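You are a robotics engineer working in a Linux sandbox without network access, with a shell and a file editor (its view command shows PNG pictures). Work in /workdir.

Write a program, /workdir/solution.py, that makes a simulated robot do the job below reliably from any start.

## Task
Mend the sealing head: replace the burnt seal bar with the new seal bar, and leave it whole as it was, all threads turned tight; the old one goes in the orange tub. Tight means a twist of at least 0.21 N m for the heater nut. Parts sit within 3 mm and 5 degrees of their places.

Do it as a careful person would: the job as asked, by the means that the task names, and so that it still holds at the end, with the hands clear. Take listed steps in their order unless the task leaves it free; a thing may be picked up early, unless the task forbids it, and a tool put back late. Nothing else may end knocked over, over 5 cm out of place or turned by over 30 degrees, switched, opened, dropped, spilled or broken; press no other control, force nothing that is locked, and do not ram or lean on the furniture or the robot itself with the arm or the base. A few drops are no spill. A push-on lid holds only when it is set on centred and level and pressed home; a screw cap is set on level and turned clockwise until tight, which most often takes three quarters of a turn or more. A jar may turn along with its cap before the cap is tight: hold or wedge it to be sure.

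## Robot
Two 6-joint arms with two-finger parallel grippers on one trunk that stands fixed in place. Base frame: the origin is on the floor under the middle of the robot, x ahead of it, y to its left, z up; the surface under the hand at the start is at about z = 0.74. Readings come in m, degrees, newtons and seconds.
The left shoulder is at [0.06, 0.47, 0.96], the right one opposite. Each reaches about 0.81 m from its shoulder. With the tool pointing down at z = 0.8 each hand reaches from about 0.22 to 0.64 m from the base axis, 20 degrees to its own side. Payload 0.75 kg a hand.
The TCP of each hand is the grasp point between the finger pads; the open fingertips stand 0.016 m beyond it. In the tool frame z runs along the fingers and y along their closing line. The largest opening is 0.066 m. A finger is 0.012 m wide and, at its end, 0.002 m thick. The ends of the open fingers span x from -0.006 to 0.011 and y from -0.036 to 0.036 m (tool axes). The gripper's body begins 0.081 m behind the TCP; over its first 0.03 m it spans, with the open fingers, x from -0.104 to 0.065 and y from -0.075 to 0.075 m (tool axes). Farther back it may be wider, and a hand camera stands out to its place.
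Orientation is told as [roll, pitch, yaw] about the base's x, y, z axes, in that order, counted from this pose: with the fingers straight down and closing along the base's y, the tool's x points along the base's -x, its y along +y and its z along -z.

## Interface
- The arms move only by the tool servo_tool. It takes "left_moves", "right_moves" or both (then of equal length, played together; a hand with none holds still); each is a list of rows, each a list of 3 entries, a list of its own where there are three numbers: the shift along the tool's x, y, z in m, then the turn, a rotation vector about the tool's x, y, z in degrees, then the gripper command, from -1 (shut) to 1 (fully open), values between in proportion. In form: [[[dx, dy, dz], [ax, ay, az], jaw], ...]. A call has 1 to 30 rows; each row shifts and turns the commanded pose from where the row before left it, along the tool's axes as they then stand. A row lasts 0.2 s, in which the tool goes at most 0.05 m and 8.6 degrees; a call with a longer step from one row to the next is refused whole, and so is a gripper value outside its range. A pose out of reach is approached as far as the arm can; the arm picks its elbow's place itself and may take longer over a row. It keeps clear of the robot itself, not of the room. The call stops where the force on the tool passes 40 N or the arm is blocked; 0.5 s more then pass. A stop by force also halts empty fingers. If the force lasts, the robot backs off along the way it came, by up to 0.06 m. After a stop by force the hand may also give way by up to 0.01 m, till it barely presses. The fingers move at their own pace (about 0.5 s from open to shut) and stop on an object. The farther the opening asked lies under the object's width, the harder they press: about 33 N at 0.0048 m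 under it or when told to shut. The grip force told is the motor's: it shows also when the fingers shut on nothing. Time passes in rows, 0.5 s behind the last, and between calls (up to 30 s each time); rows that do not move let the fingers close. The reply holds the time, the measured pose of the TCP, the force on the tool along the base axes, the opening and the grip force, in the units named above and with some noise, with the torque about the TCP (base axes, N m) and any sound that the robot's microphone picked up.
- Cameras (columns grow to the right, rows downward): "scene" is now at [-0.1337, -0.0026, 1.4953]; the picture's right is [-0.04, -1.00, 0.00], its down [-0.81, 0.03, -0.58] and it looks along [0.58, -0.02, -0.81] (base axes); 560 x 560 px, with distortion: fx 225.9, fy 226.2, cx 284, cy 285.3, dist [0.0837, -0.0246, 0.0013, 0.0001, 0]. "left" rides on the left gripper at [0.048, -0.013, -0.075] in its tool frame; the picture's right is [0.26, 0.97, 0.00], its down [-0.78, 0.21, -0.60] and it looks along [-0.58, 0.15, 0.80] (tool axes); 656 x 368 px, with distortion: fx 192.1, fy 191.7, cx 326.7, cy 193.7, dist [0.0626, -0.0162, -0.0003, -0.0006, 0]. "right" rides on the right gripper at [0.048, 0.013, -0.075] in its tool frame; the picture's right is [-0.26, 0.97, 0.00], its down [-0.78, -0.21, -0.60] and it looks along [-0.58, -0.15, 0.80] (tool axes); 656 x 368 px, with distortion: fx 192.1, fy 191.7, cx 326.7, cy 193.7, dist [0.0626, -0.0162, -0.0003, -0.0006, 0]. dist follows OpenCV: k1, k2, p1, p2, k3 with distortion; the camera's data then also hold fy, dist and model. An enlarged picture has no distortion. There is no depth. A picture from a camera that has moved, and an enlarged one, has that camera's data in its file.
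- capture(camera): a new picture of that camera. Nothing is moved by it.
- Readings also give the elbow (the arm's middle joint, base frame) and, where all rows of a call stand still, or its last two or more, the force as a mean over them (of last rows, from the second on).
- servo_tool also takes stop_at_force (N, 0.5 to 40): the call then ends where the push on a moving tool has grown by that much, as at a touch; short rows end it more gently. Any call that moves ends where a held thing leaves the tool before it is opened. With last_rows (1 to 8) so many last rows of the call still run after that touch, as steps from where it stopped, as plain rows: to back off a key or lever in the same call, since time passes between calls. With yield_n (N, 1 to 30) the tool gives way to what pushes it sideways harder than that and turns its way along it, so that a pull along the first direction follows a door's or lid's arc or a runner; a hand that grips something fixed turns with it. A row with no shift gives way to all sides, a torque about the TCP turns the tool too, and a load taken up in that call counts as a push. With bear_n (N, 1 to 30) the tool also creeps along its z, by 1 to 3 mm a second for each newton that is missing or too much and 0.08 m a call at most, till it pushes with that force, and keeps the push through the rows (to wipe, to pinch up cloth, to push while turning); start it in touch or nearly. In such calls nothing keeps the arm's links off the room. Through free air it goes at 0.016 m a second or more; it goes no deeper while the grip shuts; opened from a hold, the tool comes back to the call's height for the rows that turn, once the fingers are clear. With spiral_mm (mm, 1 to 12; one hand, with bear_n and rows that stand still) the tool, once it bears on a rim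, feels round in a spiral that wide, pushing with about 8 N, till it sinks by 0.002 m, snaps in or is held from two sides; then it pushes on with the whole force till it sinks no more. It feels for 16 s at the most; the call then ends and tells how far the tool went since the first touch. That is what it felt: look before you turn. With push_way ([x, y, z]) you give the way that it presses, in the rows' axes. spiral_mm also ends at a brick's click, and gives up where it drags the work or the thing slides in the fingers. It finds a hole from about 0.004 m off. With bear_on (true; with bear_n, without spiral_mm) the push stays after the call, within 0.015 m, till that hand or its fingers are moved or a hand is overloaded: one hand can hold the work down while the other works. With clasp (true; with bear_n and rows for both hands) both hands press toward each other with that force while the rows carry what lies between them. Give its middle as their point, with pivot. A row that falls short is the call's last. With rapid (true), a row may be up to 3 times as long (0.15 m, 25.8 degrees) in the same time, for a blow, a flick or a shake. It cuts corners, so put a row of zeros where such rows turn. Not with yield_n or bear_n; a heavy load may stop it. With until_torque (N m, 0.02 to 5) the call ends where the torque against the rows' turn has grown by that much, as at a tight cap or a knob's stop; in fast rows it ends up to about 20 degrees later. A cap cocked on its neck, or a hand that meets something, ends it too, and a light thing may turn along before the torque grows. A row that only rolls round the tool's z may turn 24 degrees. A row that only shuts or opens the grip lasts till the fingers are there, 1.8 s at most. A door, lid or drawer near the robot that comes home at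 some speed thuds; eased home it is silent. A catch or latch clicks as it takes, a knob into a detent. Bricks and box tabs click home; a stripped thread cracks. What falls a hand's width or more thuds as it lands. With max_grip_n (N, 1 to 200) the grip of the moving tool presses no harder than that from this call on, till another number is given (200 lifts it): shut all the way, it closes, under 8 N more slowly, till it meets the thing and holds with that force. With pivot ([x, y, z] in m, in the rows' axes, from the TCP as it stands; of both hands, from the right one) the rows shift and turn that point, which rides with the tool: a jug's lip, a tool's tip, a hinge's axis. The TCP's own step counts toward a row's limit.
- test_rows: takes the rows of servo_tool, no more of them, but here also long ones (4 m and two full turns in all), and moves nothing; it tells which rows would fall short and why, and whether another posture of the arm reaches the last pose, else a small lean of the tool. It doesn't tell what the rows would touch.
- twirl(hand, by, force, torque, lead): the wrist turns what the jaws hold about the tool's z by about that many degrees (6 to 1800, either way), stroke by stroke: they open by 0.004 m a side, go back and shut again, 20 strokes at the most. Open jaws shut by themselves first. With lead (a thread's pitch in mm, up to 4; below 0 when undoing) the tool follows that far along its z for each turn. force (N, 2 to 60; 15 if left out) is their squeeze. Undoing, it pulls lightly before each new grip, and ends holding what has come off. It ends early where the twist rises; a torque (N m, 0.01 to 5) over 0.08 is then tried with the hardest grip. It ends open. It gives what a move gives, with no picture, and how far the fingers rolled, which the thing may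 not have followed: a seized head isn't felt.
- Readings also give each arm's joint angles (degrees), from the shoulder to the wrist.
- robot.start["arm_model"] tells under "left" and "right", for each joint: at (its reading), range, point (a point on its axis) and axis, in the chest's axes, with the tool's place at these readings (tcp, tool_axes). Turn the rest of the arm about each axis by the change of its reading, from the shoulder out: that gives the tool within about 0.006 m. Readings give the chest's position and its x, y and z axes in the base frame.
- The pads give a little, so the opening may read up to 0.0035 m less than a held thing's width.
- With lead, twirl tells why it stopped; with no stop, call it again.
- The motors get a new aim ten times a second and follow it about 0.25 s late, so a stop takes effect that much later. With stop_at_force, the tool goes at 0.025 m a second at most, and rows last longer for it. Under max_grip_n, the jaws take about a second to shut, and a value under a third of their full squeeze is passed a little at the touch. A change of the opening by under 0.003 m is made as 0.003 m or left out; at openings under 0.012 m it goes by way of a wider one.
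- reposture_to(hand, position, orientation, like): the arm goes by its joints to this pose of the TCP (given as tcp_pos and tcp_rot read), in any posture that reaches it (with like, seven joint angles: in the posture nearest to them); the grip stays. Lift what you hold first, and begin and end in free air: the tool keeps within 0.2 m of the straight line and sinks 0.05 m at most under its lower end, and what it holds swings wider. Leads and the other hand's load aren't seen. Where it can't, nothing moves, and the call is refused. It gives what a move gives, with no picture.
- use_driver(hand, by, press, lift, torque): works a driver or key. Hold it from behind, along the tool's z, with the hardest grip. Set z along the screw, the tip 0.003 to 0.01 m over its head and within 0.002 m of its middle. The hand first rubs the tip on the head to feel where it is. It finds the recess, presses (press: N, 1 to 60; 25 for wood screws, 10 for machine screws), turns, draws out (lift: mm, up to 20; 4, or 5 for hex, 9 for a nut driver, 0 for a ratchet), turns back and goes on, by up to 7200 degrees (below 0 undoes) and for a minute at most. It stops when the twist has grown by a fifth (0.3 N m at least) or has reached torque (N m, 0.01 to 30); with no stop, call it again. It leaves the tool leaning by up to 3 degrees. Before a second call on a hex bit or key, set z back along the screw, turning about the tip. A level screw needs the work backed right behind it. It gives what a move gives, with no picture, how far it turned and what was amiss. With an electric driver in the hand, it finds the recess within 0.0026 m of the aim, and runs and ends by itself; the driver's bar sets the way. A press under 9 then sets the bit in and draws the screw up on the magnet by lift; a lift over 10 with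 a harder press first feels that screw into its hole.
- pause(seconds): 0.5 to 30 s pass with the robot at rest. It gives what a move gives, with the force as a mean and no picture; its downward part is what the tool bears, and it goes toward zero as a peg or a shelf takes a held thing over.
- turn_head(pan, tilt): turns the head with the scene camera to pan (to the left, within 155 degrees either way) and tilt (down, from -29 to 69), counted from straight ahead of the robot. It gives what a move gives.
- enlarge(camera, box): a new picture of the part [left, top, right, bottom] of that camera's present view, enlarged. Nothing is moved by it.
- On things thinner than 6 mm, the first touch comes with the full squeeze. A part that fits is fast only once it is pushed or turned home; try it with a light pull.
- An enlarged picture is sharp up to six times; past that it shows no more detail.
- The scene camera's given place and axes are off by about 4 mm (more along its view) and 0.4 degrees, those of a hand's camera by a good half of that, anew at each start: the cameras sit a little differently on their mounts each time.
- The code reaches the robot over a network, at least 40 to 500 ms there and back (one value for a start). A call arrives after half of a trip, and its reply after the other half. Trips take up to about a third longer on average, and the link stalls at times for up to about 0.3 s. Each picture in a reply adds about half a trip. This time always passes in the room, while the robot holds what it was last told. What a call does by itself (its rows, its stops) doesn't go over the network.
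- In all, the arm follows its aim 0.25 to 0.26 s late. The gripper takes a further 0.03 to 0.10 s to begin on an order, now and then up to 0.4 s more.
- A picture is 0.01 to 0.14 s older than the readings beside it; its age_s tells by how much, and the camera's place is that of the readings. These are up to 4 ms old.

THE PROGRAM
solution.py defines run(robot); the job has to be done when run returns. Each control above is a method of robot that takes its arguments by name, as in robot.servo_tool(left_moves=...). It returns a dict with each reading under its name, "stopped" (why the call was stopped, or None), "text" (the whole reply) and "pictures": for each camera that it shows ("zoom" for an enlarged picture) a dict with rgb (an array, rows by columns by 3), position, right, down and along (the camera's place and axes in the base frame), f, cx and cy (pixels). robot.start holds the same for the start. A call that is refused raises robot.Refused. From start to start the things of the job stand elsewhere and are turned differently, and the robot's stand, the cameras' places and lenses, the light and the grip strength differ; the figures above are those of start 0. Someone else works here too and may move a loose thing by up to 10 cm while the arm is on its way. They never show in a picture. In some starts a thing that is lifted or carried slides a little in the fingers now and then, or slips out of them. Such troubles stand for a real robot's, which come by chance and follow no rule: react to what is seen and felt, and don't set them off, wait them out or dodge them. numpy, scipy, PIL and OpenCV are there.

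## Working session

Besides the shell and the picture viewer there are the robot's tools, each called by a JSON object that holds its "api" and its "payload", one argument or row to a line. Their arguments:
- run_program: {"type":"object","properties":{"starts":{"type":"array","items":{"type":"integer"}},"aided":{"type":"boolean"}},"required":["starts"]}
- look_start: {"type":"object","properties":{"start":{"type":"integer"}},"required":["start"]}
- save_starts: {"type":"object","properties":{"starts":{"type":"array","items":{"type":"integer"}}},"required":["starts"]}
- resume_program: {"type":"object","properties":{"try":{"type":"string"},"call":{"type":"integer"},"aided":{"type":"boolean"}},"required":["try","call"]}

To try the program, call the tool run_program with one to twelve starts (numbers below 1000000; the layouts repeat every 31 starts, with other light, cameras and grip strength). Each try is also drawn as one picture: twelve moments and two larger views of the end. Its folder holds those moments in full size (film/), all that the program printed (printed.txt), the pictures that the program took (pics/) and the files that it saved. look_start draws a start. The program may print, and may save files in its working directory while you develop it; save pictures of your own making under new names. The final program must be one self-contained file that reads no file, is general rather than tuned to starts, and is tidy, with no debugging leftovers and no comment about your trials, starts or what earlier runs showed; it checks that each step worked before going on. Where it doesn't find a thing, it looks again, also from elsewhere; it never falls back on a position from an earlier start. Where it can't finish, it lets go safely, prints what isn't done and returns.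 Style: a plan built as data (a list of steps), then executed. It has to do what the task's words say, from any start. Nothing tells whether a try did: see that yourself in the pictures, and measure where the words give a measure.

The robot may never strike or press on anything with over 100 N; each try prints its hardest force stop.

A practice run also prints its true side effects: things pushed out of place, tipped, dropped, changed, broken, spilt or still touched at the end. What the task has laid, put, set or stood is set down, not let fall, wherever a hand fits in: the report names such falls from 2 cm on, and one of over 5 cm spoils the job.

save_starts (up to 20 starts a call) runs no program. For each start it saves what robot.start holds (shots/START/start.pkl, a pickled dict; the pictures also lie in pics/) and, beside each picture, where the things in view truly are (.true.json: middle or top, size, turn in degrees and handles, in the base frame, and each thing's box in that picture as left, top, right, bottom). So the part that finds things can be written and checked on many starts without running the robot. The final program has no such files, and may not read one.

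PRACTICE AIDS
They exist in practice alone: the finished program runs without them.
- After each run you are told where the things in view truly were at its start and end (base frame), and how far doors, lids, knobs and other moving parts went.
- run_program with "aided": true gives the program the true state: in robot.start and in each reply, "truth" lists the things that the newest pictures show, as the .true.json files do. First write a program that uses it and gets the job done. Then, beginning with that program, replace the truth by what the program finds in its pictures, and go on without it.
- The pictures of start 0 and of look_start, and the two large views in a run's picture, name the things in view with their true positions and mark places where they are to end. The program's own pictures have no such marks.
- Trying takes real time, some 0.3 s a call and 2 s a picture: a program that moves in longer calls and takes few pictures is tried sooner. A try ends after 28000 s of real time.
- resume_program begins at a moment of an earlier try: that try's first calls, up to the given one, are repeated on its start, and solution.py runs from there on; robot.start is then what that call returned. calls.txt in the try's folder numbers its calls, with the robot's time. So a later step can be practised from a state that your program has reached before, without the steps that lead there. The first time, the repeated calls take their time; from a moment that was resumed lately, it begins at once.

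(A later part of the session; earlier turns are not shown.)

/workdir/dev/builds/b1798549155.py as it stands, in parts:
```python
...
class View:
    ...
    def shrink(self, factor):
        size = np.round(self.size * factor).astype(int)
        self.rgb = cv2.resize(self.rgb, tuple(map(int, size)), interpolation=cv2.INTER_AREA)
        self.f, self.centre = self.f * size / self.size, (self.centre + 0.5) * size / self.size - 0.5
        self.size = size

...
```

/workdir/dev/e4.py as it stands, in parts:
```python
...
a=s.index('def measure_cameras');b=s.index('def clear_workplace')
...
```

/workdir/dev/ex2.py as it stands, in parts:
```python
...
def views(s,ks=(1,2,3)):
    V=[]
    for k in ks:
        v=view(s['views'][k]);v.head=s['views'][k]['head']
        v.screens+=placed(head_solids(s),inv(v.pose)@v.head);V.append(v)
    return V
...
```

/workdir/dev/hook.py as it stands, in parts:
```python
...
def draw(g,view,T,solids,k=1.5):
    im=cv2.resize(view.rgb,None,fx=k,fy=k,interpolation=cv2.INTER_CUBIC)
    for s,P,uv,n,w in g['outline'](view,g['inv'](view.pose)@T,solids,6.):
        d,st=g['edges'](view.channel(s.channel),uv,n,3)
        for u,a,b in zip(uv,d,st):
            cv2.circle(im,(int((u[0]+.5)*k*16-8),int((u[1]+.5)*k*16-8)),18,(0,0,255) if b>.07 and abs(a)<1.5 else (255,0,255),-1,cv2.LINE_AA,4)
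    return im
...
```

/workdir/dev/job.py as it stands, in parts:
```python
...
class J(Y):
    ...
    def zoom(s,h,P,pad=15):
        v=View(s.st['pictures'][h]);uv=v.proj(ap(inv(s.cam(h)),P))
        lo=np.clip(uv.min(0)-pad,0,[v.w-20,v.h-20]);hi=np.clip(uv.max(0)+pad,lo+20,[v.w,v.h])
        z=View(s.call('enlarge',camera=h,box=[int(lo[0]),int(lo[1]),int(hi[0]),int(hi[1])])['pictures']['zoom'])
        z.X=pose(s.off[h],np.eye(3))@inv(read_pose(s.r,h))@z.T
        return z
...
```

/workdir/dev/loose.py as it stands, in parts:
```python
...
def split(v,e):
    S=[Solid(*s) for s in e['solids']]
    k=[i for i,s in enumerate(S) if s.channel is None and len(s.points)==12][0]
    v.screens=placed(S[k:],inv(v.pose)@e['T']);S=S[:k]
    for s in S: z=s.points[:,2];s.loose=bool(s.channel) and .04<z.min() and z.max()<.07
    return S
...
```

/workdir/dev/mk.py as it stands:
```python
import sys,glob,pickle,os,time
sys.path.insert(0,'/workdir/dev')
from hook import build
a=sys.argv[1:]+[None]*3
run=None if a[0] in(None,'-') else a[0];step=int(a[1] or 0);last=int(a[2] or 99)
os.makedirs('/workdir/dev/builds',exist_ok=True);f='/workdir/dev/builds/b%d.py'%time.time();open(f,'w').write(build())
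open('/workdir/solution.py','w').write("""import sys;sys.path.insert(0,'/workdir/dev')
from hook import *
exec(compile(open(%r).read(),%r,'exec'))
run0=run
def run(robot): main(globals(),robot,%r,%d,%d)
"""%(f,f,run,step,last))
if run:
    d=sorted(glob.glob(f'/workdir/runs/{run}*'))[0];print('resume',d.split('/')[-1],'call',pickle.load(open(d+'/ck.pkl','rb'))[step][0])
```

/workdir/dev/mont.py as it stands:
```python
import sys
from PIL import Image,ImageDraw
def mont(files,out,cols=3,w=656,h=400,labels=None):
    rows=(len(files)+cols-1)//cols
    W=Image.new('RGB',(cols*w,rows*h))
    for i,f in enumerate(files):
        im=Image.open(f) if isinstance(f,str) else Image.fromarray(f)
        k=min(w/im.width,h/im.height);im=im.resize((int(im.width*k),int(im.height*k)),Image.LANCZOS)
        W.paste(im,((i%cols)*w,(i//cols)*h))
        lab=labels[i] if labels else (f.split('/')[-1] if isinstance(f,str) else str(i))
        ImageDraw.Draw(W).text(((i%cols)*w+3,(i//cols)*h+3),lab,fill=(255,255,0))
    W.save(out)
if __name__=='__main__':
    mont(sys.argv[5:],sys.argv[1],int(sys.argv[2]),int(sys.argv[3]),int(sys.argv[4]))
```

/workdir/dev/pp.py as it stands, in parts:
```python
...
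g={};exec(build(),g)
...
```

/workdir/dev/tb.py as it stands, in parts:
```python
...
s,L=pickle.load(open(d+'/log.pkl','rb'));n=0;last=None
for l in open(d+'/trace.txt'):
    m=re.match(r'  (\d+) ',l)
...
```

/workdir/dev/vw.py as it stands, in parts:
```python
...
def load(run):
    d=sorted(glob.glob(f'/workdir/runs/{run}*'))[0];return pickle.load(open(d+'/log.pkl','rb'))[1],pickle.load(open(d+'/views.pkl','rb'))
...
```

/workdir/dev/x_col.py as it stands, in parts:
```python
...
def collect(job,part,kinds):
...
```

View /workdir/runs/063_start153/film.png

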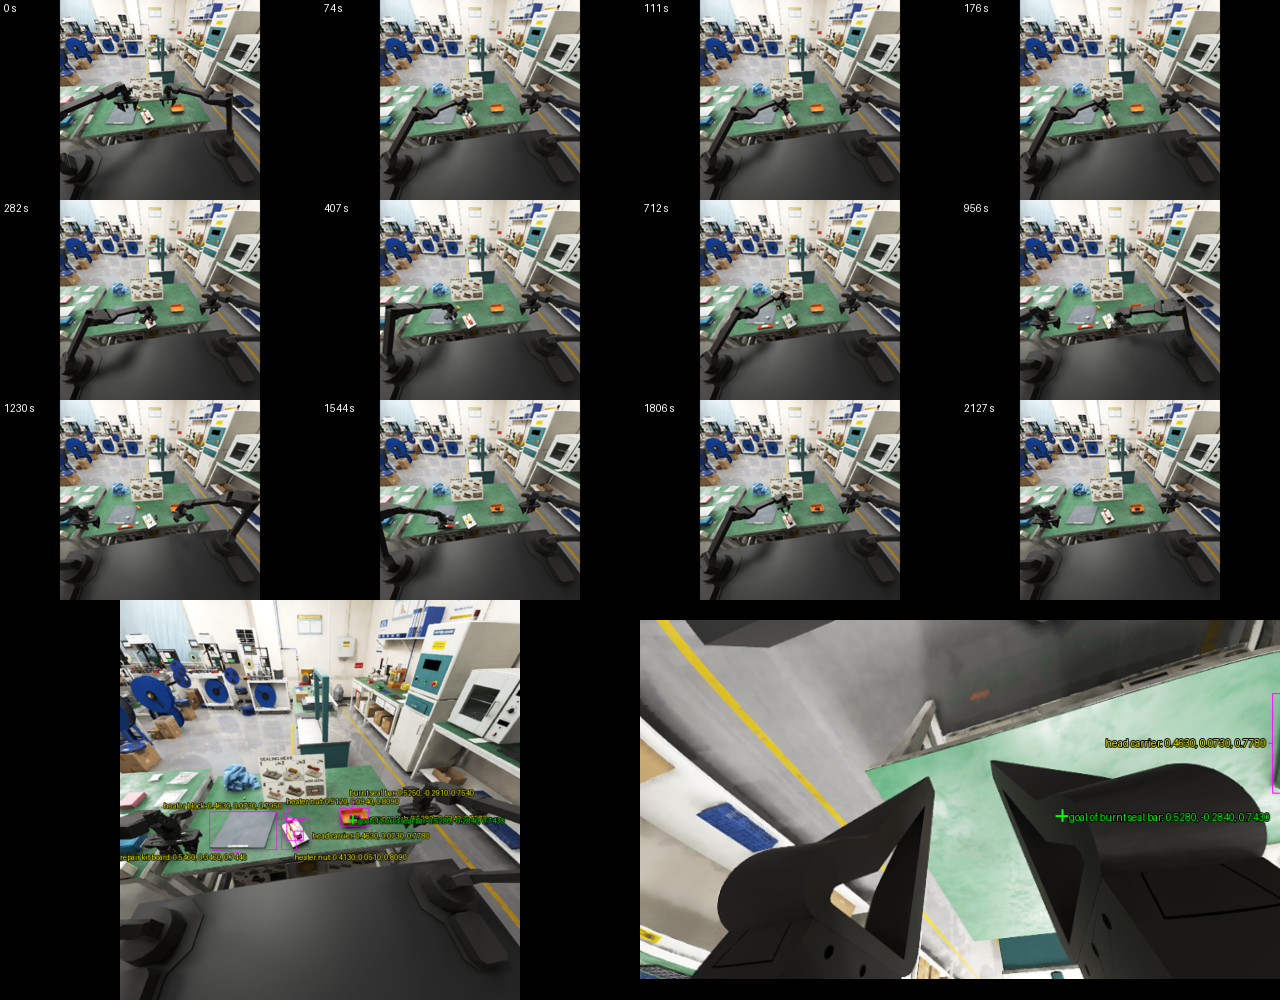

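View /workdir/runs/063_start156/film.png

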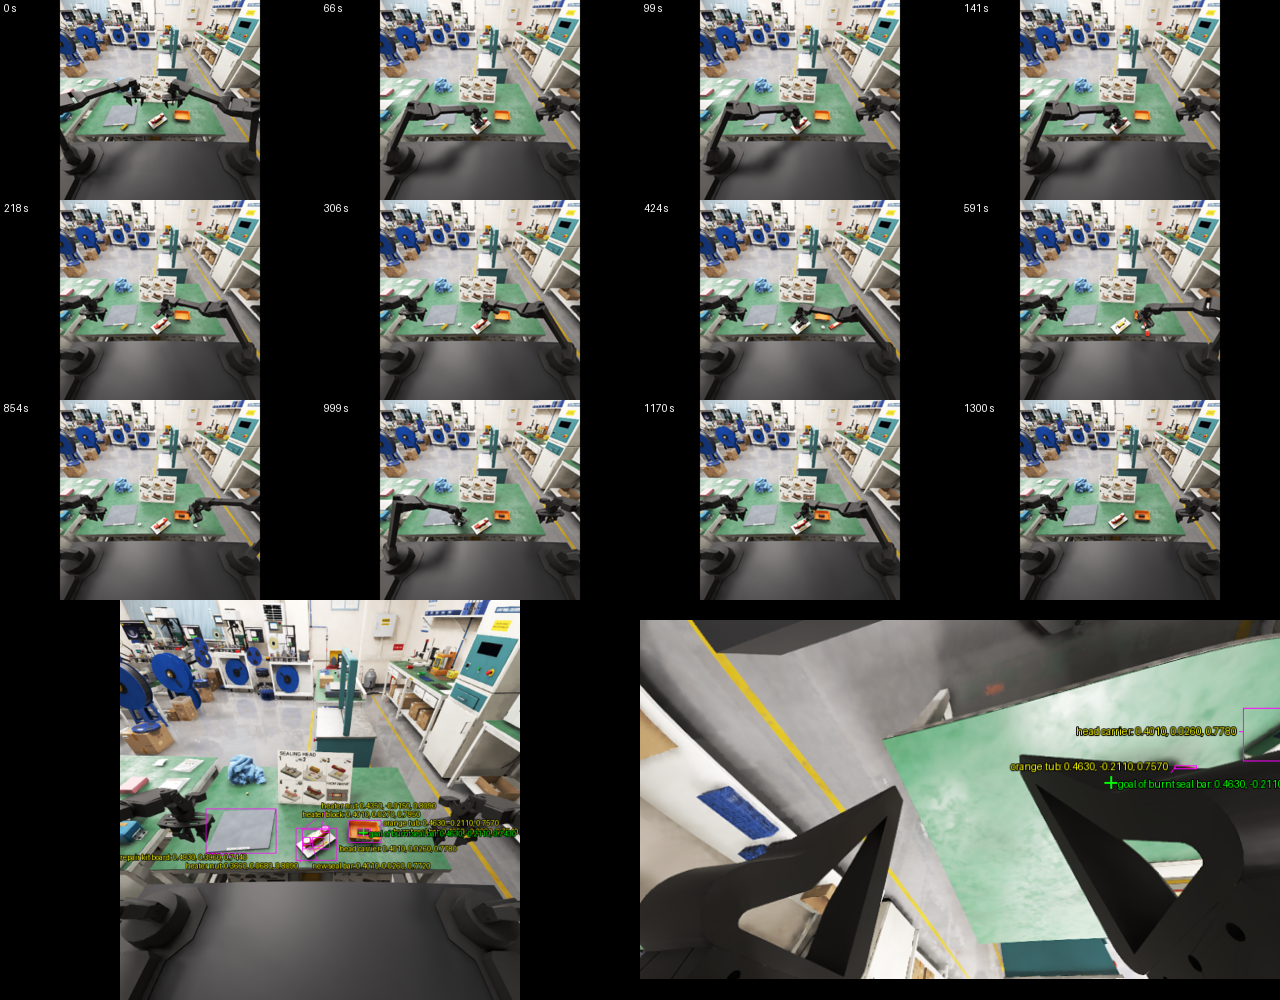

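```bash
cd /workdir/runs/063_start156; cat > ../../dev/pc.py <<'EOF'
"""pc.py RUN first last : picture files of the enlarge calls in this range of calls"""
import sys,glob
d=sorted(glob.glob(f'/workdir/runs/{sys.argv[1]}*'))[0]
E=[int(l.split()[0]) for l in open(d+'/calls.txt') if 'enlarge' in l]
P=sorted(glob.glob(d+'/pics/*zoom.png'),key=lambda f:int(f.split('/')[-1].split('_')[0]))
print(' '.join(p for e,p in zip(E,P) if int(sys.argv[2])<=e<=int(sys.argv[3])))
EOF
F=$(python3 ../../dev/pc.py 063_start156 335 420); echo $F | wc -w; python3 ../../dev/mont.py /tmp/m.png 6 300 230 $F
```

```text
30
```

View /tmp/m.png

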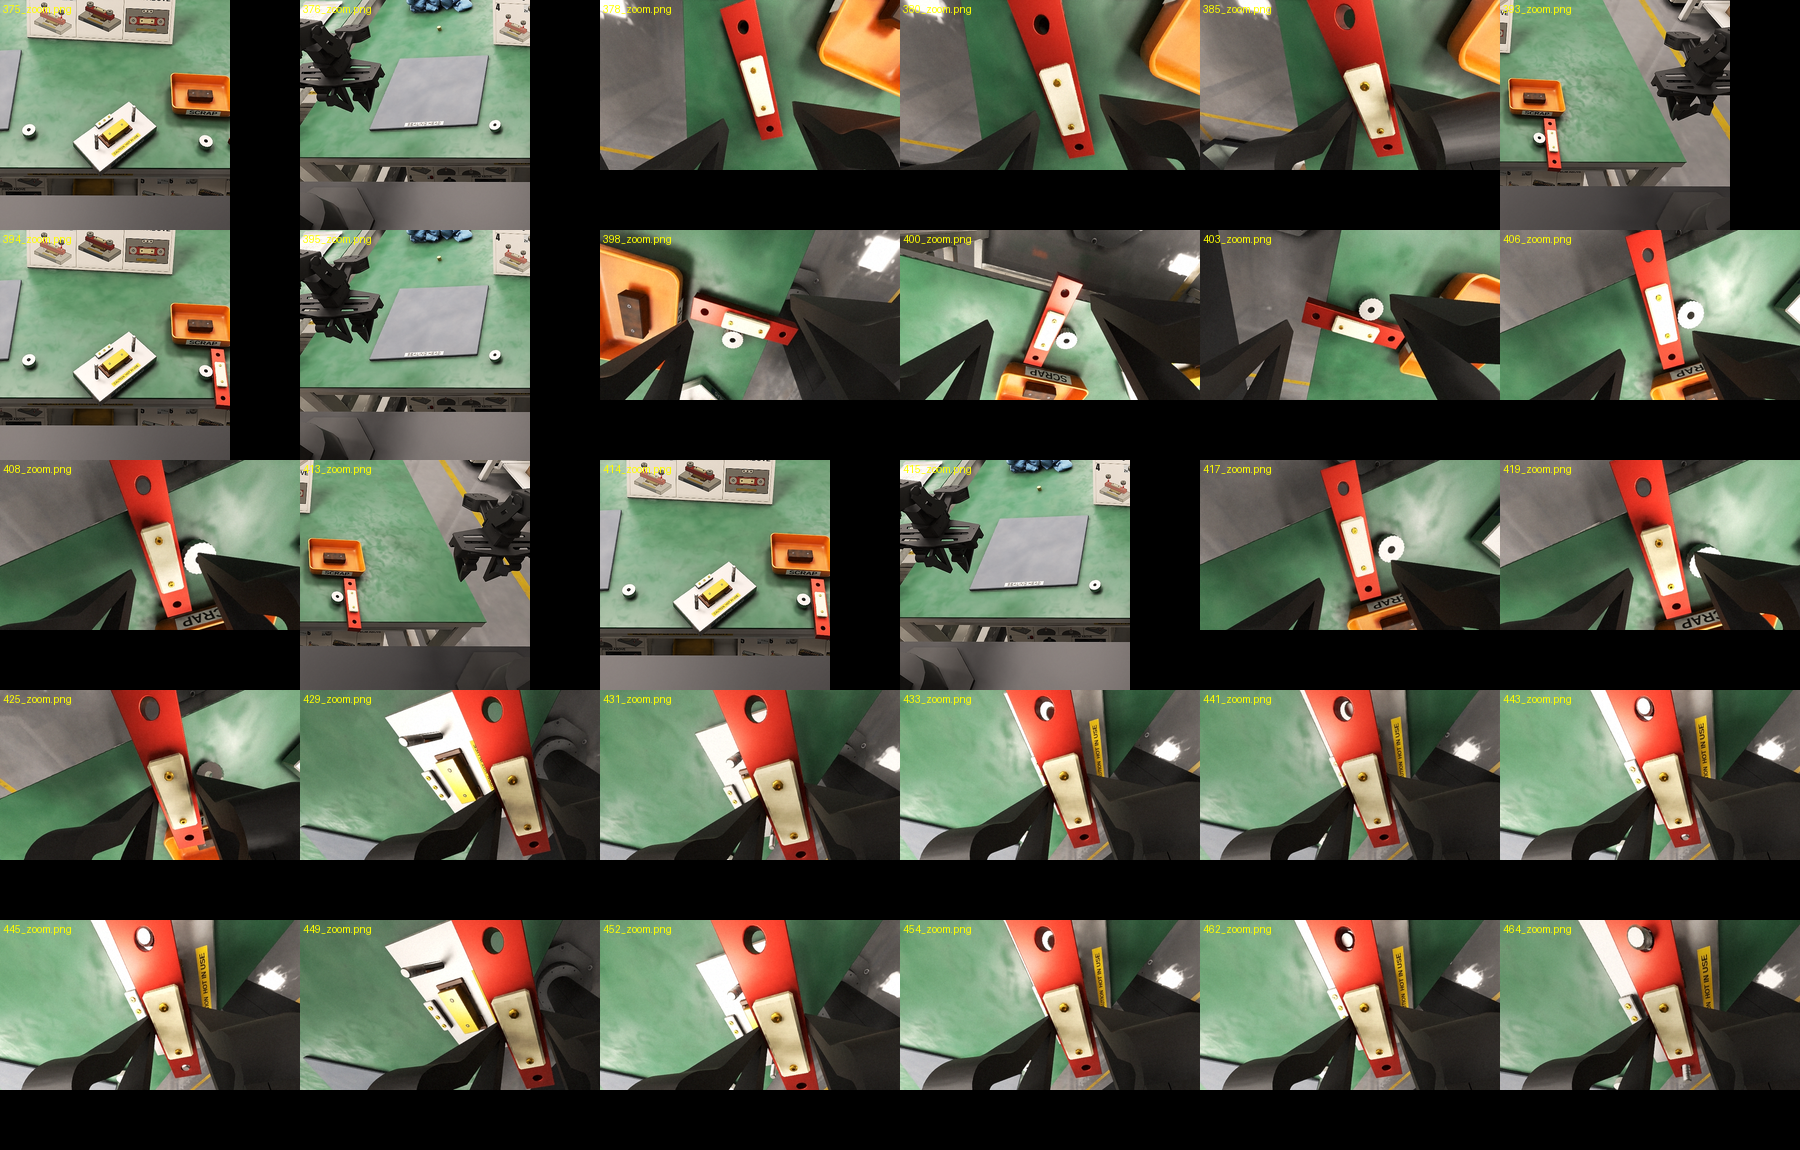

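```bash
cd /workdir; python3 dev/mk.py; cat solution.py; df -h /workdir | tail -1
```

```text
import sys;sys.path.insert(0,'/workdir/dev')
from hook import *
exec(compile(open('/workdir/dev/builds/b1798560365.py').read(),'/workdir/dev/builds/b1798560365.py','exec'))
run0=run
def run(robot): main(globals(),robot,None,0,99)
/dev/vda        252G   11G   71G  14% /
```

{"api": "run_program", "payload": {
  "starts": [163,164,165,166,167,168,169,170,171,172],
  "aided": true
}}

```text
start 163: the program ran to its end; ended at 1088 s after 726 calls; force stops 0; side effects: none; picture: runs/065_start163/film.png
truly, at the start (base frame, m): head carrier middle [0.351, -0.045, 0.778], turned -70.0 degrees; new seal bar middle [0.362, 0.273, 0.758], turned -49.0 degrees; heater block middle [0.351, -0.045, 0.795], turned -70.0 degrees; heater nut middle [0.332, 0.005, 0.809], turned -70.0 degrees; heater nut middle [0.37, -0.096, 0.809], turned -70.0 degrees; burnt seal bar middle [0.351, -0.045, 0.772], turned -70.0 degrees; orange tub top [0.42, -0.304, 0.743], turned -55.0 degrees; orange tub middle [0.42, -0.304, 0.757], turned -55.0 degrees; repair kit board middle [0.426, 0.268, 0.744], turned -85.0 degrees
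truly, at the end (base frame, m): head carrier middle [0.347, -0.043, 0.778], turned -72.0 degrees; new seal bar middle [0.347, -0.044, 0.772], turned -71.0 degrees; heater block middle [0.346, -0.044, 0.795], turned -72.0 degrees; heater nut middle [0.33, 0.008, 0.809], turned -135.0 degrees; heater nut middle [0.364, -0.094, 0.809], turned -41.0 degrees; burnt seal bar middle [0.423, -0.301, 0.754], turned 124.0 degrees; orange tub top [0.42, -0.304, 0.743], turned -55.0 degrees; orange tub middle [0.42, -0.304, 0.757], turned -55.0 degrees; repair kit board middle [0.426, 0.268, 0.744], turned -85.0 degrees
The sealing head is mended. [21:726]
calls 726 real 1725

start 164: the program ran to its end; ended at 1408 s after 850 calls; force stops 0; side effects: none; picture: runs/065_start164/film.png
truly, at the start (base frame, m): head carrier middle [0.411, -0.067, 0.778], turned -40.0 degrees; new seal bar middle [0.454, 0.125, 0.75], turned 24.0 degrees; heater block middle [0.411, -0.067, 0.795], turned -40.0 degrees; heater nut middle [0.37, -0.032, 0.809], turned -40.0 degrees; heater nut middle [0.452, -0.101, 0.809], turned -40.0 degrees; burnt seal bar middle [0.411, -0.067, 0.772], turned -40.0 degrees; orange tub top [0.347, -0.315, 0.743], turned -67.0 degrees; orange tub middle [0.347, -0.315, 0.757], turned -67.0 degrees; repair kit board middle [0.342, 0.311, 0.744], turned -88.0 degrees; leaflet middle [0.694, 0.015, 0.873], turned -89.0 degrees
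truly, at the end (base frame, m): head carrier middle [0.41, -0.066, 0.778], turned -42.0 degrees; new seal bar middle [0.41, -0.066, 0.772], turned -42.0 degrees; heater block middle [0.41, -0.065, 0.795], turned -42.0 degrees; heater nut middle [0.37, -0.03, 0.809], turned -4.0 degrees; heater nut middle [0.451, -0.102, 0.809], turned -62.0 degrees; burnt seal bar middle [0.345, -0.318, 0.754], turned -67.0 degrees; orange tub top [0.347, -0.315, 0.743], turned -67.0 degrees; orange tub middle [0.347, -0.315, 0.757], turned -67.0 degrees; repair kit board middle [0.342, 0.31, 0.744], turned -88.0 degrees; air filter middle [0.66, 0.41, 0.747], turned 96.0 degrees
  stop 17 stopped in row 6 (left hand): the held thing left the tool; the commanded pose is now the measured one [1:16]
  trouble: the left arm was stopped on its way [1:17]
  trouble: the right nut does not show in the hand [6:276]
  trouble: the right nut does not show in its place [13:475]
  trouble: the right nut does not show in its place [13:497]
  trouble: the right nut does not show in its place [13:538]
The sealing head is mended. [21:850]
calls 850 real 2125

start 165: the program ran to its end; ended at 1076 s after 709 calls; force stops 0; side effects: none; picture: runs/065_start165/film.png
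truly, at the start (base frame, m): head carrier middle [0.483, 0.06, 0.778], turned -90.0 degrees; new seal bar middle [0.344, 0.374, 0.758], turned -130.0 degrees; heater block middle [0.483, 0.06, 0.795], turned -90.0 degrees; heater nut middle [0.483, 0.114, 0.809], turned -90.0 degrees; heater nut middle [0.483, 0.006, 0.809], turned -90.0 degrees; burnt seal bar middle [0.483, 0.06, 0.772], turned -90.0 degrees; orange tub top [0.483, -0.233, 0.743], turned -99.0 degrees; repair kit board middle [0.444, 0.384, 0.744], turned -95.0 degrees; leaflet middle [0.741, 0.085, 0.873], turned -93.0 degrees; orange tub middle [0.483, -0.233, 0.757], turned -99.0 degrees; air filter middle [0.76, 0.46, 0.747], turned 96.0 degrees
truly, at the end (base frame, m): head carrier middle [0.486, 0.064, 0.778], turned -90.0 degrees; new seal bar middle [0.486, 0.063, 0.772], turned 90.0 degrees; heater block middle [0.487, 0.063, 0.795], turned -90.0 degrees; heater nut middle [0.486, 0.118, 0.809], turned -139.0 degrees; heater nut middle [0.487, 0.01, 0.809], turned -54.0 degrees; burnt seal bar middle [0.484, -0.23, 0.754], turned -98.0 degrees; orange tub top [0.483, -0.233, 0.743], turned -99.0 degrees; repair kit board middle [0.444, 0.384, 0.744], turned -95.0 degrees; orange tub middle [0.483, -0.233, 0.757], turned -99.0 degrees
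The sealing head is mended. [21:709]
calls 709 real 1767

start 166: the program ran to its end; ended at 1146 s after 705 calls; force stops 0; side effects: none; picture: runs/065_start166/film.png
truly, at the start (base frame, m): head carrier middle [0.516, 0.13, 0.778], turned -53.0 degrees; new seal bar middle [0.378, 0.197, 0.75], turned 60.0 degrees; heater block middle [0.516, 0.13, 0.795], turned -53.0 degrees; heater nut middle [0.483, 0.174, 0.809], turned -53.0 degrees; heater nut middle [0.548, 0.087, 0.809], turned -53.0 degrees; burnt seal bar middle [0.516, 0.13, 0.772], turned -53.0 degrees; orange tub top [0.454, -0.226, 0.743], turned -113.0 degrees; orange tub middle [0.454, -0.226, 0.757], turned -113.0 degrees; repair kit board middle [0.464, 0.391, 0.744], turned -93.0 degrees
truly, at the end (base frame, m): head carrier middle [0.519, 0.134, 0.778], turned -53.0 degrees; new seal bar middle [0.52, 0.134, 0.772], turned 127.0 degrees; heater block middle [0.519, 0.134, 0.795], turned -53.0 degrees; heater nut middle [0.487, 0.177, 0.809], turned 138.0 degrees; heater nut middle [0.552, 0.091, 0.809], turned -45.0 degrees; burnt seal bar middle [0.457, -0.225, 0.754], turned -113.0 degrees; orange tub top [0.454, -0.226, 0.743], turned -113.0 degrees; repair kit board middle [0.464, 0.391, 0.744], turned -93.0 degrees; orange tub middle [0.454, -0.226, 0.757], turned -113.0 degrees
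The sealing head is mended. [21:705]
calls 705 real 1734

start 167: the program ran to its end; ended at 1084 s after 713 calls; force stops 0; side effects: none; picture: runs/065_start167/film.png
truly, at the start (base frame, m): head carrier middle [0.465, 0.072, 0.778], turned -70.0 degrees; new seal bar middle [0.327, 0.228, 0.75], turned -39.0 degrees; heater block middle [0.465, 0.072, 0.795], turned -70.0 degrees; heater nut middle [0.447, 0.123, 0.809], turned -70.0 degrees; heater nut middle [0.484, 0.022, 0.809], turned -70.0 degrees; burnt seal bar middle [0.465, 0.072, 0.772], turned -70.0 degrees; orange tub top [0.473, -0.242, 0.743], turned -108.0 degrees; repair kit board middle [0.505, 0.334, 0.744], turned -90.0 degrees; orange tub middle [0.473, -0.242, 0.757], turned -108.0 degrees
truly, at the end (base frame, m): head carrier middle [0.465, 0.072, 0.778], turned -71.0 degrees; new seal bar middle [0.465, 0.072, 0.772], turned -71.0 degrees; heater block middle [0.465, 0.072, 0.795], turned -70.0 degrees; heater nut middle [0.447, 0.123, 0.809], turned 175.0 degrees; heater nut middle [0.483, 0.021, 0.809], turned -57.0 degrees; burnt seal bar middle [0.479, -0.241, 0.754], turned -107.0 degrees; orange tub top [0.473, -0.242, 0.743], turned -108.0 degrees; repair kit board middle [0.505, 0.334, 0.744], turned -90.0 degrees; orange tub middle [0.473, -0.242, 0.757], turned -108.0 degrees
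The sealing head is mended. [21:713]
calls 713 real 1735

start 168: the program ran to its end; ended at 1394 s after 744 calls; force stops 0; side effects: none; picture: runs/065_start168/film.png
truly, at the start (base frame, m): head carrier middle [0.377, -0.019, 0.778], turned -96.0 degrees; new seal bar middle [0.478, 0.216, 0.758], turned 2.0 degrees; heater block middle [0.377, -0.019, 0.795], turned -96.0 degrees; heater nut middle [0.383, 0.035, 0.809], turned -96.0 degrees; heater nut middle [0.371, -0.072, 0.809], turned -96.0 degrees; burnt seal bar middle [0.377, -0.019, 0.772], turned -96.0 degrees; orange tub top [0.413, -0.316, 0.743], turned -94.0 degrees; repair kit board middle [0.438, 0.28, 0.744], turned -80.0 degrees; orange tub middle [0.413, -0.316, 0.757], turned -94.0 degrees
truly, at the end (base frame, m): head carrier middle [0.374, -0.012, 0.778], turned -95.0 degrees; new seal bar middle [0.374, -0.012, 0.772], turned -95.0 degrees; heater block middle [0.374, -0.012, 0.795], turned -95.0 degrees; heater nut middle [0.379, 0.042, 0.809], turned -164.0 degrees; heater nut middle [0.37, -0.066, 0.809], turned -49.0 degrees; burnt seal bar middle [0.414, -0.315, 0.754], turned -94.0 degrees; orange tub top [0.413, -0.316, 0.743], turned -94.0 degrees; orange tub middle [0.413, -0.316, 0.757], turned -94.0 degrees; repair kit board middle [0.438, 0.28, 0.744], turned -80.0 degrees
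The sealing head is mended. [21:744]
calls 744 real 1943

start 169: the program ran to its end; ended at 1064 s after 703 calls; force stops 0; side effects: none; picture: runs/065_start169/film.png
truly, at the start (base frame, m): head carrier middle [0.437, -0.098, 0.778], turned -121.0 degrees; new seal bar middle [0.442, 0.158, 0.758], turned -51.0 degrees; heater block middle [0.437, -0.098, 0.795], turned -121.0 degrees; heater nut middle [0.465, -0.052, 0.809], turned -121.0 degrees; heater nut middle [0.41, -0.145, 0.809], turned -121.0 degrees; burnt seal bar middle [0.437, -0.098, 0.772], turned -121.0 degrees; orange tub top [0.393, -0.321, 0.743], turned -116.0 degrees; orange tub middle [0.393, -0.321, 0.757], turned -116.0 degrees; repair kit board middle [0.397, 0.284, 0.744], turned -91.0 degrees; leaflet middle [0.664, 0.003, 0.873], turned -86.0 degrees
truly, at the end (base frame, m): head carrier middle [0.442, -0.099, 0.778], turned -121.0 degrees; new seal bar middle [0.442, -0.099, 0.772], turned -121.0 degrees; heater block middle [0.442, -0.1, 0.795], turned -121.0 degrees; heater nut middle [0.47, -0.053, 0.809], turned -146.0 degrees; heater nut middle [0.414, -0.146, 0.809], turned -49.0 degrees; burnt seal bar middle [0.395, -0.321, 0.754], turned -116.0 degrees; orange tub top [0.393, -0.321, 0.743], turned -116.0 degrees; orange tub middle [0.393, -0.321, 0.757], turned -116.0 degrees; repair kit board middle [0.397, 0.284, 0.744], turned -91.0 degrees; air filter middle [0.66, 0.36, 0.747], turned 96.0 degrees
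The sealing head is mended. [21:703]
calls 703 real 1750

start 170: the program ran to its end; ended at 1007 s after 675 calls; force stops 0; side effects: none; picture: runs/065_start170/film.png
truly, at the start (base frame, m): head carrier middle [0.344, -0.022, 0.778], turned -90.0 degrees; new seal bar middle [0.332, 0.24, 0.758], turned 30.0 degrees; heater block middle [0.344, -0.022, 0.795], turned -90.0 degrees; heater nut middle [0.345, 0.032, 0.809], turned -90.0 degrees; heater nut middle [0.344, -0.076, 0.809], turned -90.0 degrees; burnt seal bar middle [0.344, -0.022, 0.772], turned -90.0 degrees; orange tub top [0.431, -0.289, 0.743], turned -56.0 degrees; orange tub middle [0.431, -0.289, 0.757], turned -56.0 degrees; repair kit board middle [0.429, 0.317, 0.744], turned -88.0 degrees; leaflet middle [0.724, 0.016, 0.873], turned -91.0 degrees
truly, at the end (base frame, m): head carrier middle [0.341, -0.024, 0.778], turned -94.0 degrees; new seal bar middle [0.342, -0.023, 0.772], turned -94.0 degrees; heater block middle [0.341, -0.023, 0.795], turned -95.0 degrees; heater nut middle [0.345, 0.03, 0.809], turned -135.0 degrees; heater nut middle [0.337, -0.077, 0.809], turned -45.0 degrees; burnt seal bar middle [0.431, -0.287, 0.754], turned 124.0 degrees; orange tub top [0.431, -0.289, 0.743], turned -56.0 degrees; repair kit board middle [0.429, 0.317, 0.744], turned -88.0 degrees; orange tub middle [0.431, -0.289, 0.757], turned -56.0 degrees
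The sealing head is mended. [21:675]
calls 675 real 1623

start 171: the program ran to its end; ended at 1154 s after 741 calls; force stops 0; side effects: none; picture: runs/065_start171/film.png
truly, at the start (base frame, m): head carrier middle [0.446, 0.045, 0.778], turned -59.0 degrees; new seal bar middle [0.311, 0.196, 0.75], turned 144.0 degrees; heater block middle [0.446, 0.045, 0.795], turned -59.0 degrees; heater nut middle [0.418, 0.091, 0.809], turned -59.0 degrees; heater nut middle [0.474, -0.002, 0.809], turned -59.0 degrees; burnt seal bar middle [0.446, 0.045, 0.772], turned -59.0 degrees; orange tub top [0.394, -0.216, 0.743], turned -114.0 degrees; orange tub middle [0.394, -0.216, 0.757], turned -114.0 degrees; repair kit board middle [0.444, 0.446, 0.744], turned -82.0 degrees; leaflet middle [0.736, 0.151, 0.873], turned -89.0 degrees
truly, at the end (base frame, m): head carrier middle [0.455, 0.049, 0.778], turned -59.0 degrees; new seal bar middle [0.455, 0.05, 0.772], turned 122.0 degrees; heater block middle [0.455, 0.049, 0.795], turned -58.0 degrees; heater nut middle [0.427, 0.095, 0.809], turned 174.0 degrees; heater nut middle [0.483, 0.003, 0.809], turned -111.0 degrees; burnt seal bar middle [0.397, -0.21, 0.754], turned -114.0 degrees; orange tub top [0.394, -0.216, 0.743], turned -114.0 degrees; repair kit board middle [0.444, 0.446, 0.744], turned -82.0 degrees; orange tub middle [0.394, -0.216, 0.757], turned -114.0 degrees
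The sealing head is mended. [21:741]
calls 741 real 1800

start 172: the program ran to its end; ended at 1128 s after 758 calls; force stops 0; side effects: none; picture: runs/065_start172/film.png
truly, at the start (base frame, m): head carrier middle [0.349, -0.087, 0.778], turned -56.0 degrees; new seal bar middle [0.541, 0.017, 0.75], turned 175.0 degrees; heater block middle [0.349, -0.087, 0.795], turned -56.0 degrees; heater nut middle [0.32, -0.042, 0.809], turned -56.0 degrees; heater nut middle [0.379, -0.132, 0.809], turned -56.0 degrees; burnt seal bar middle [0.349, -0.087, 0.772], turned -56.0 degrees; orange tub top [0.468, -0.319, 0.743], turned -111.0 degrees; repair kit board middle [0.413, 0.254, 0.744], turned -87.0 degrees; orange tub middle [0.468, -0.319, 0.757], turned -111.0 degrees; leaflet middle [0.742, -0.026, 0.873], turned -97.0 degrees
truly, at the end (base frame, m): head carrier middle [0.348, -0.086, 0.778], turned -57.0 degrees; new seal bar middle [0.348, -0.086, 0.772], turned 123.0 degrees; heater block middle [0.348, -0.086, 0.795], turned -58.0 degrees; heater nut middle [0.318, -0.041, 0.809], turned -155.0 degrees; heater nut middle [0.378, -0.132, 0.809], turned -36.0 degrees; burnt seal bar middle [0.465, -0.32, 0.754], turned -110.0 degrees; orange tub top [0.468, -0.319, 0.743], turned -111.0 degrees; orange tub middle [0.468, -0.319, 0.757], turned -111.0 degrees; repair kit board middle [0.413, 0.254, 0.744], turned -87.0 degrees
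The sealing head is mended. [21:758]
calls 758 real 1777
```

```bash
cd /workdir; cp /tmp/solution_063.py solution.py; cd runs/065_start164; grep -nE 'seat|load|held|trouble|step' trace.txt | awk -F: '{print $2 $3}' | sed -n '1,400p' | grep -E 'seat (left|right) nut|load|trouble|step' | cut -c1-110 | awk '/step 5/,/step 7/; /step 12/,/step 15/'
```

```text
 [step 5 call 173 t 371.1]
  192 seat right nut rise 0.0 0.75 [ 0.9  0.5 -0. ] [-0.1  0.2 -0. ]
  201 seat right nut rise 1.1 0.67 [ 1.   0.4 -0.2] [-0.   0.2  0. ]
  209 seat right nut rise 2.1 0.67 [ 1.2  0.4 -0. ] [-0.1  0.3  0. ]
  218 seat right nut rise 3.2 0.65 [ 1.   0.3 -0.2] [-0.   0.2  0. ]
  226 seat right nut rise 4.2 0.73 [1.2 0.4 0.1] [-0.   0.3 -0. ]
  234 seat right nut rise 5.4 0.72 [ 1.1  0.4 -0.1] [-0.1  0.3 -0. ]
  242 seat right nut rise 6.4 0.74 [1.1 0.5 0. ] [-0.1  0.3 -0. ]
  251 seat right nut rise 7.0 0.71 [1.1 0.7 0.4] [-0.2  0.3 -0. ]
  259 seat right nut rise 7.0 0.64 [0.4 0.4 0.3] [-0.  0. -0.]
 [step 6 call 260 t 505.2]
  276 load 0.31 [-0.7  0.7  2.8] [-0.  -0.2  0. ]
  trouble the right nut does not show in the hand
  278 load 0.78 [-0.6  0.9 10.1] [-0.   0.2  0. ]
 [step 7 call 288 t 557.3]
 [step 12 call 429 t 787.8]
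  446 load 0.91 [-0.7  1.1 -1.1] [-0.  -0.1  0. ]
  451 load 0.87 [0.8 0.5 1. ] [-0.   0.6 -0. ]
  459 load 0.78 [-0.2  0.4  0.6] [-0.   0.8 -0. ]
  461 load 0.78 [ 0.1 -0.2 -0.7] [-0.   0.1 -0. ]
  465 seat right nut rise 7.0 0.77 [ 0.2 -0.7 -0.5] [ 0.2  0.  -0. ]
 [step 13 call 465 t 841.1]
  475 seat right nut rise 7.0 0.21 [ 0.  -0.1  0.9] [ 0.  0. -0.]
  trouble the right nut does not show in its place
  491 seat right nut rise 7.0 0.67 [ 1.4 -0.6  1.6] [ 0.3  0.3 -0. ]
  497 seat right nut rise 5.9 0.21 [ 0.4 -0.2  1. ] [0.  0.1 0. ]
  trouble the right nut does not show in its place
  513 seat right nut rise 5.9 0.68 [ 1.4 -0.5  1.7] [0.2 0.3 0. ]
  522 seat right nut rise 5.6 0.67 [ 1.4 -0.6  0.8] [ 0.2  0.3 -0. ]
  530 seat right nut rise 4.8 0.60 [ 1.1 -0.8  0.5] [0.3 0.3 0. ]
  538 seat right nut rise 4.0 0.15 [ 0.2 -0.  -2. ] [0. 0. 0.]
  trouble the right nut does not show in its place
  556 seat right nut rise 4.0 0.63 [ 1.2 -0.5  0.4] [0.2 0.3 0. ]
  562 seat right nut rise 3.0 0.54 [ 1.4 -0.6  0.3] [ 0.2  0.3 -0. ]
  570 seat right nut rise 2.1 0.58 [ 0.9 -0.2 -0. ] [0.1 0.2 0. ]
 [step 14 call 571 t 1027.9]
  585 load 0.77 [-0.1 -2.4 -0.8] [ 0.  -0.1  0. ]
  590 load 0.91 [ 0.2  0.5 -0.1] [ 0.  -0.2  0. ]
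  598 load 0.88 [ 0.3  0.5 -0.3] [0.  0.1 0. ]
  600 load 0.83 [-0.   0.  -0.2] [-0.   0.3  0. ]
  604 seat left nut rise 7.0 0.68 [-0.2 -0.1  0.8] [ 0.1 -0.  -0.1]
 [step 15 call 604 t 1082.0]
```

```bash
cd /workdir/runs/065_start164; python3 ../../dev/mont.py /tmp/m.png 4 450 340 $(for n in 276 475 497 538; do ls v$n.jpg; done) $(python3 ../../dev/pc.py 065_start164 276 276) $(python3 ../../dev/pc.py 065_start164 475 475) $(python3 ../../dev/pc.py 065_start164 497 497) $(python3 ../../dev/pc.py 065_start164 538 538)
```

```text
(no output)
```

View /tmp/m.png

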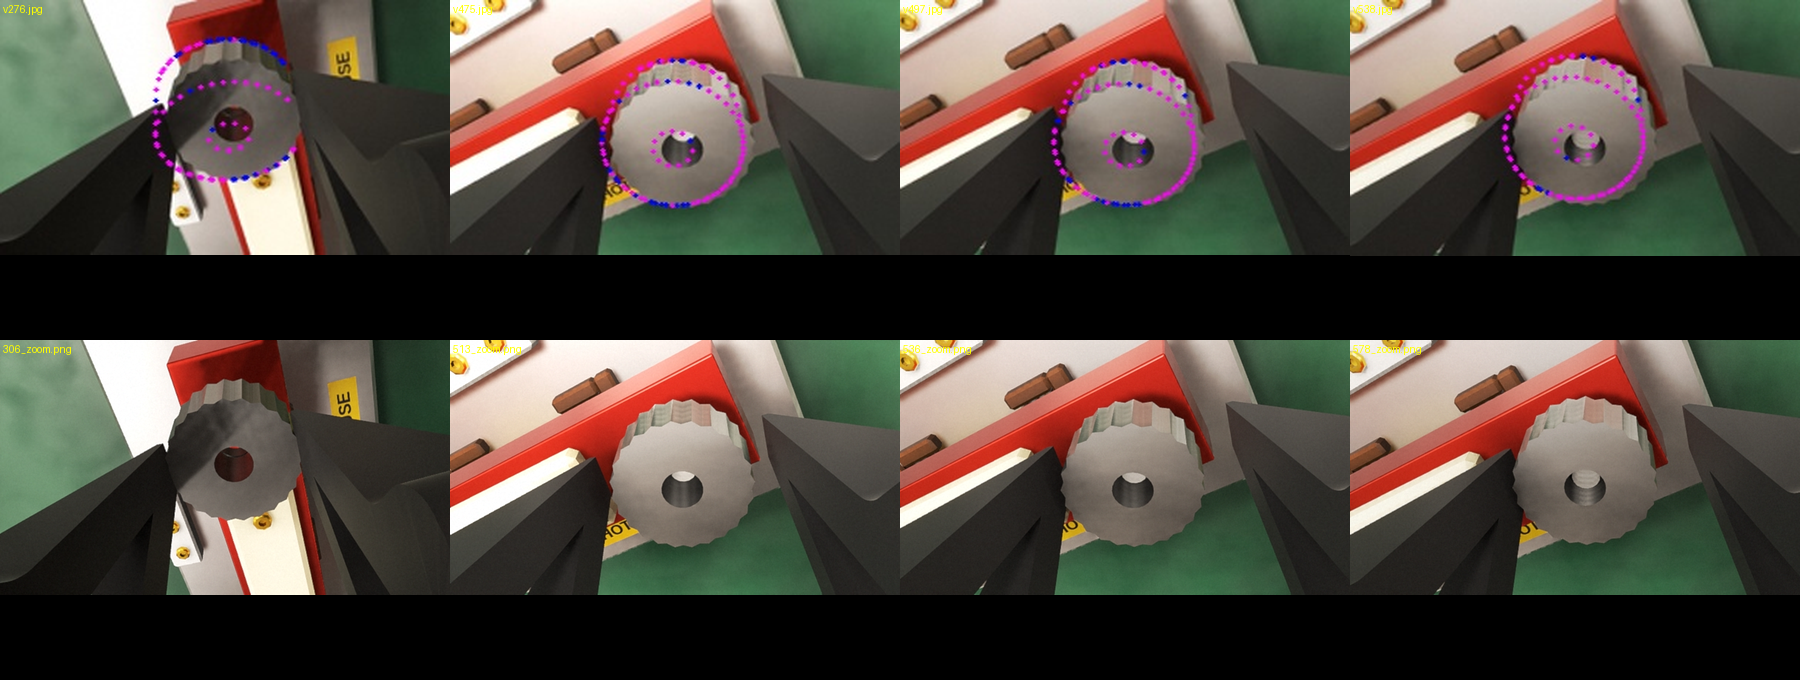

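```bash
cd /workdir; cat dev/pp.py | head -40; for r in runs/0[4-6]*_start*; do [ -f $r/trace.txt ] && grep -HE 'trouble.*(does not show|not where|askew)' $r/trace.txt; done | sed -E 's#runs/##; s#/trace.txt##; s/  trouble: //' | awk -F: '{c[$2]++; w[$2]=w[$2]" "$1} END{for(k in c) print c[k], k, substr(w[k],1,150)}' | sort -rn; ls runs/0[4-6]*/views.pkl | wc -l
```

```text
"""helpers for the pictures of plain runs"""
import sys,json,glob,numpy as np
from PIL import Image
sys.path.insert(0,'/workdir/dev')
from hook import build,draw
g={};exec(build(),g)
def pic(f):
    j=json.load(open(f[:-4]+'.json'));j['rgb']=np.array(Image.open(f).convert('RGB'));return j
def surveys(d):
    """numbers of the first pictures of all maps in a run"""
    fs=sorted(glob.glob(d+'/pics/*_zoom.json'),key=lambda f:int(f.split('/')[-1].split('_')[0]))
    sc=[f[:-5]+'.png' for f in fs if json.load(open(f))['position'][2]>1.3]
    return [sc[i:i+3] for i in range(0,len(sc)-2,3)]
def chart(files): return g['Survey']([g['View'](pic(f)) for f in files])
32 the new bar is not where it was  042_start25 042_start55 044_start101 044_start112 044_start119 046_start118 046_start122 050_start130 050_start133 052_start142 061_start2009 061_sta
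12 the heater block is not where it was  044_start114 044_start114 044_start114 044_start118 044_start118 044_start118 044_start118 044_start118 044_start118 046_start111 050_start132 052_st
5 the right nut does not show in its place  050_start133 050_start133 065_start164 065_start164 065_start164
4 the right nut is not where it was  044_start117 044_start118 049_start117 050_start135
1 the right nut does not show in the hand  065_start164
1 the new bar does not show in the hand  046_start125
1 the left nut does not show in the hand  046_start117
1 the head is not where it was  042_start8
112
```

```bash
cd /workdir/dev; cat > g1.py <<'EOF'
"""collect the weak seat / load fits of earlier runs and fit them again with more slack"""
import pickle,glob,gc
from pp import *
import cv2
out=[];n=0;hist={'seat':[],'load':[]}
for f in sorted(glob.glob('/workdir/runs/0[4-6]*/views.pkl')):
    d=f[:-10];V=pickle.load(open(f,'rb'))
    weak={k:v for k,v in V.items() if v['tag'][:4] in('seat','load') and v['sc']<0.5}
    for v in V.values():
        if v['tag'][:4] in hist: hist[v['tag'][:4]].append(v['sc'])
    if not weak: continue
    _,L=pickle.load(open(d+'/log.pkl','rb'))
    for k,v in weak.items():
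        r=L[k-1][2]
        if isinstance(r,str) or 'pictures' not in r or 'zoom' not in r['pictures']: continue
        out.append((d.split('/')[-1],k,v,r['pictures']['zoom']))
    del L;gc.collect()
pickle.dump(out,open('/tmp/weak.pkl','wb'))
for k,h in hist.items(): print(k,len(h),np.histogram(h,[0,.2,.35,.4,.45,.5,.6,.7,1.01])[0])
print([(a[:12],k,v['tag'][:10],round(v['sc'],2)) for a,k,v,p in out])
EOF
time python3 g1.py
```

```text
Traceback (most recent call last):
  File "/workdir/dev/g1.py", line 12, in <module>
    _,L=pickle.load(open(d+'/log.pkl','rb'))
                    ~~~~^^^^^^^^^^^^^^^^^^^
FileNotFoundError: [Errno 2] No such file or directory: '/workdir/runs/042_start29/log.pkl'

real	0m1.019s
user	0m0.858s
sys	0m0.150s
```

```bash
cd /workdir/dev; sed -i 's/    if not weak: continue/    if not weak or not glob.glob(d+"\/log.pkl"): continue/' g1.py; time python3 g1.py
```

```text
seat 3332 [   2    3    3    0    1   77  791 2455]
load 1824 [   0    3    3    2    1   68  516 1231]
[('052_start130', 18, 'load', 0.4), ('052_start132', 687, 'seat right', 0.36), ('065_start164', 276, 'load', 0.31), ('065_start164', 475, 'seat right', 0.21), ('065_start164', 497, 'seat right', 0.21), ('065_start164', 538, 'seat right', 0.15), ('065_start172', 731, 'seat right', 0.46)]
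real	0m2.687s
user	0m1.861s
sys	0m0.815s
```

```bash
cd /workdir/dev; cat > g2.py <<'EOF'
import pickle
from pp import *
from mont import mont
DEG=g['DEG'];ims=[];labs=[]
for name,k,v,p in pickle.load(open('/tmp/weak.pkl','rb')):
    view=g['View'](p);view.pose=v['cam']
    if tuple(view.size)!=tuple(v['size']): view.shrink(v['size'][0]/view.size[0])
    view.screens=[g['Solid'](s) for s in v['screens']]
    solids=[g['Solid'](*s) for s in v['solids']]
    seat=v['tag'][:4]=='seat'
    slack=np.array([0.001,0.001,0.008,DEG,DEG,DEG] if seat else [0.006,0.002,0.006,0.4*DEG,4*DEG,0.4*DEG])
    line=[]
    for m in (1,2,3):
        sl=slack*np.r_[m,m,m,1,1,1]
        T,sc=g['search'](view,v['T'],solids,sl,0.08);d=g['inv'](v['T'])@T
        line.append('x%d %.2f %s %s'%(m,sc,(d[:3,3]*1000).round(1),np.degrees(g['rotvec'](d)).round(1)))
        if m==3: ims.append(draw(g,view,T,solids));labs.append('%s %d'%(name,k))
    print(name,k,v['tag'][:10],'%.2f'%v['sc'],' | '.join(line))
mont(ims,'/tmp/m.png',4,450,300,labs)
EOF
python3 g2.py
```

```text
052_start130 18 load 0.40 x1 0.34 [-0.2 -0.4 -0.9] [ 0.  -1.8 -0. ] | x2 0.33 [ 0.2 -0.4 -2. ] [ 0.  -0.4 -0. ] | x3 0.35 [-0.1 -0.5 -1.5] [ 0.  -0.8 -0. ]
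052_start132 687 seat right 0.36 x1 0.36 [ 0.2 -0.3 -2.5] [0.1 0.  0. ] | x2 0.70 [ 1.8 -0.2 -0.4] [ 0.1  0.1 -0. ] | x3 0.70 [ 1.9 -0.2 -0.3] [ 0.  0. -0.]
065_start164 276 load 0.31 x1 0.31 [-0.7  0.7  2.8] [-0.  -0.2  0. ] | x2 0.30 [-0.9  0.8  3.1] [ 0.  -0.3  0. ] | x3 0.31 [-0.9  0.9  2.9] [ 0.   0.1 -0. ]
065_start164 475 seat right 0.21 x1 0.21 [ 0.  -0.1  0.9] [ 0.  0. -0.] | x2 0.70 [ 2.  -0.5  2. ] [ 0.2  0.1 -0.1] | x3 0.67 [ 2.  -0.5  2. ] [ 0.1  0.  -0.1]
065_start164 497 seat right 0.21 x1 0.21 [ 0.4 -0.2  1. ] [0.  0.1 0. ] | x2 0.70 [ 2.3 -0.5  2.2] [0.1 0.1 0. ] | x3 0.69 [ 2.4 -0.4  2.4] [0.2 0.  0. ]
065_start164 538 seat right 0.15 x1 0.15 [ 0.4 -0.2  0. ] [0.1 0.1 0. ] | x2 0.59 [ 2.7 -0.3  1.5] [0.1 0.2 0. ] | x3 0.64 [ 2.8 -0.3  1.6] [0.1 0.1 0.1]
065_start172 731 seat right 0.46 x1 0.46 [ 0.5 -0.1 -2.2] [-0.   0.1 -0. ] | x2 0.64 [ 1.5  0.3 -0.2] [-0.   0.1  0. ] | x3 0.67 [1.8 0.5 0.4] [-0.1  0.1  0. ]
```

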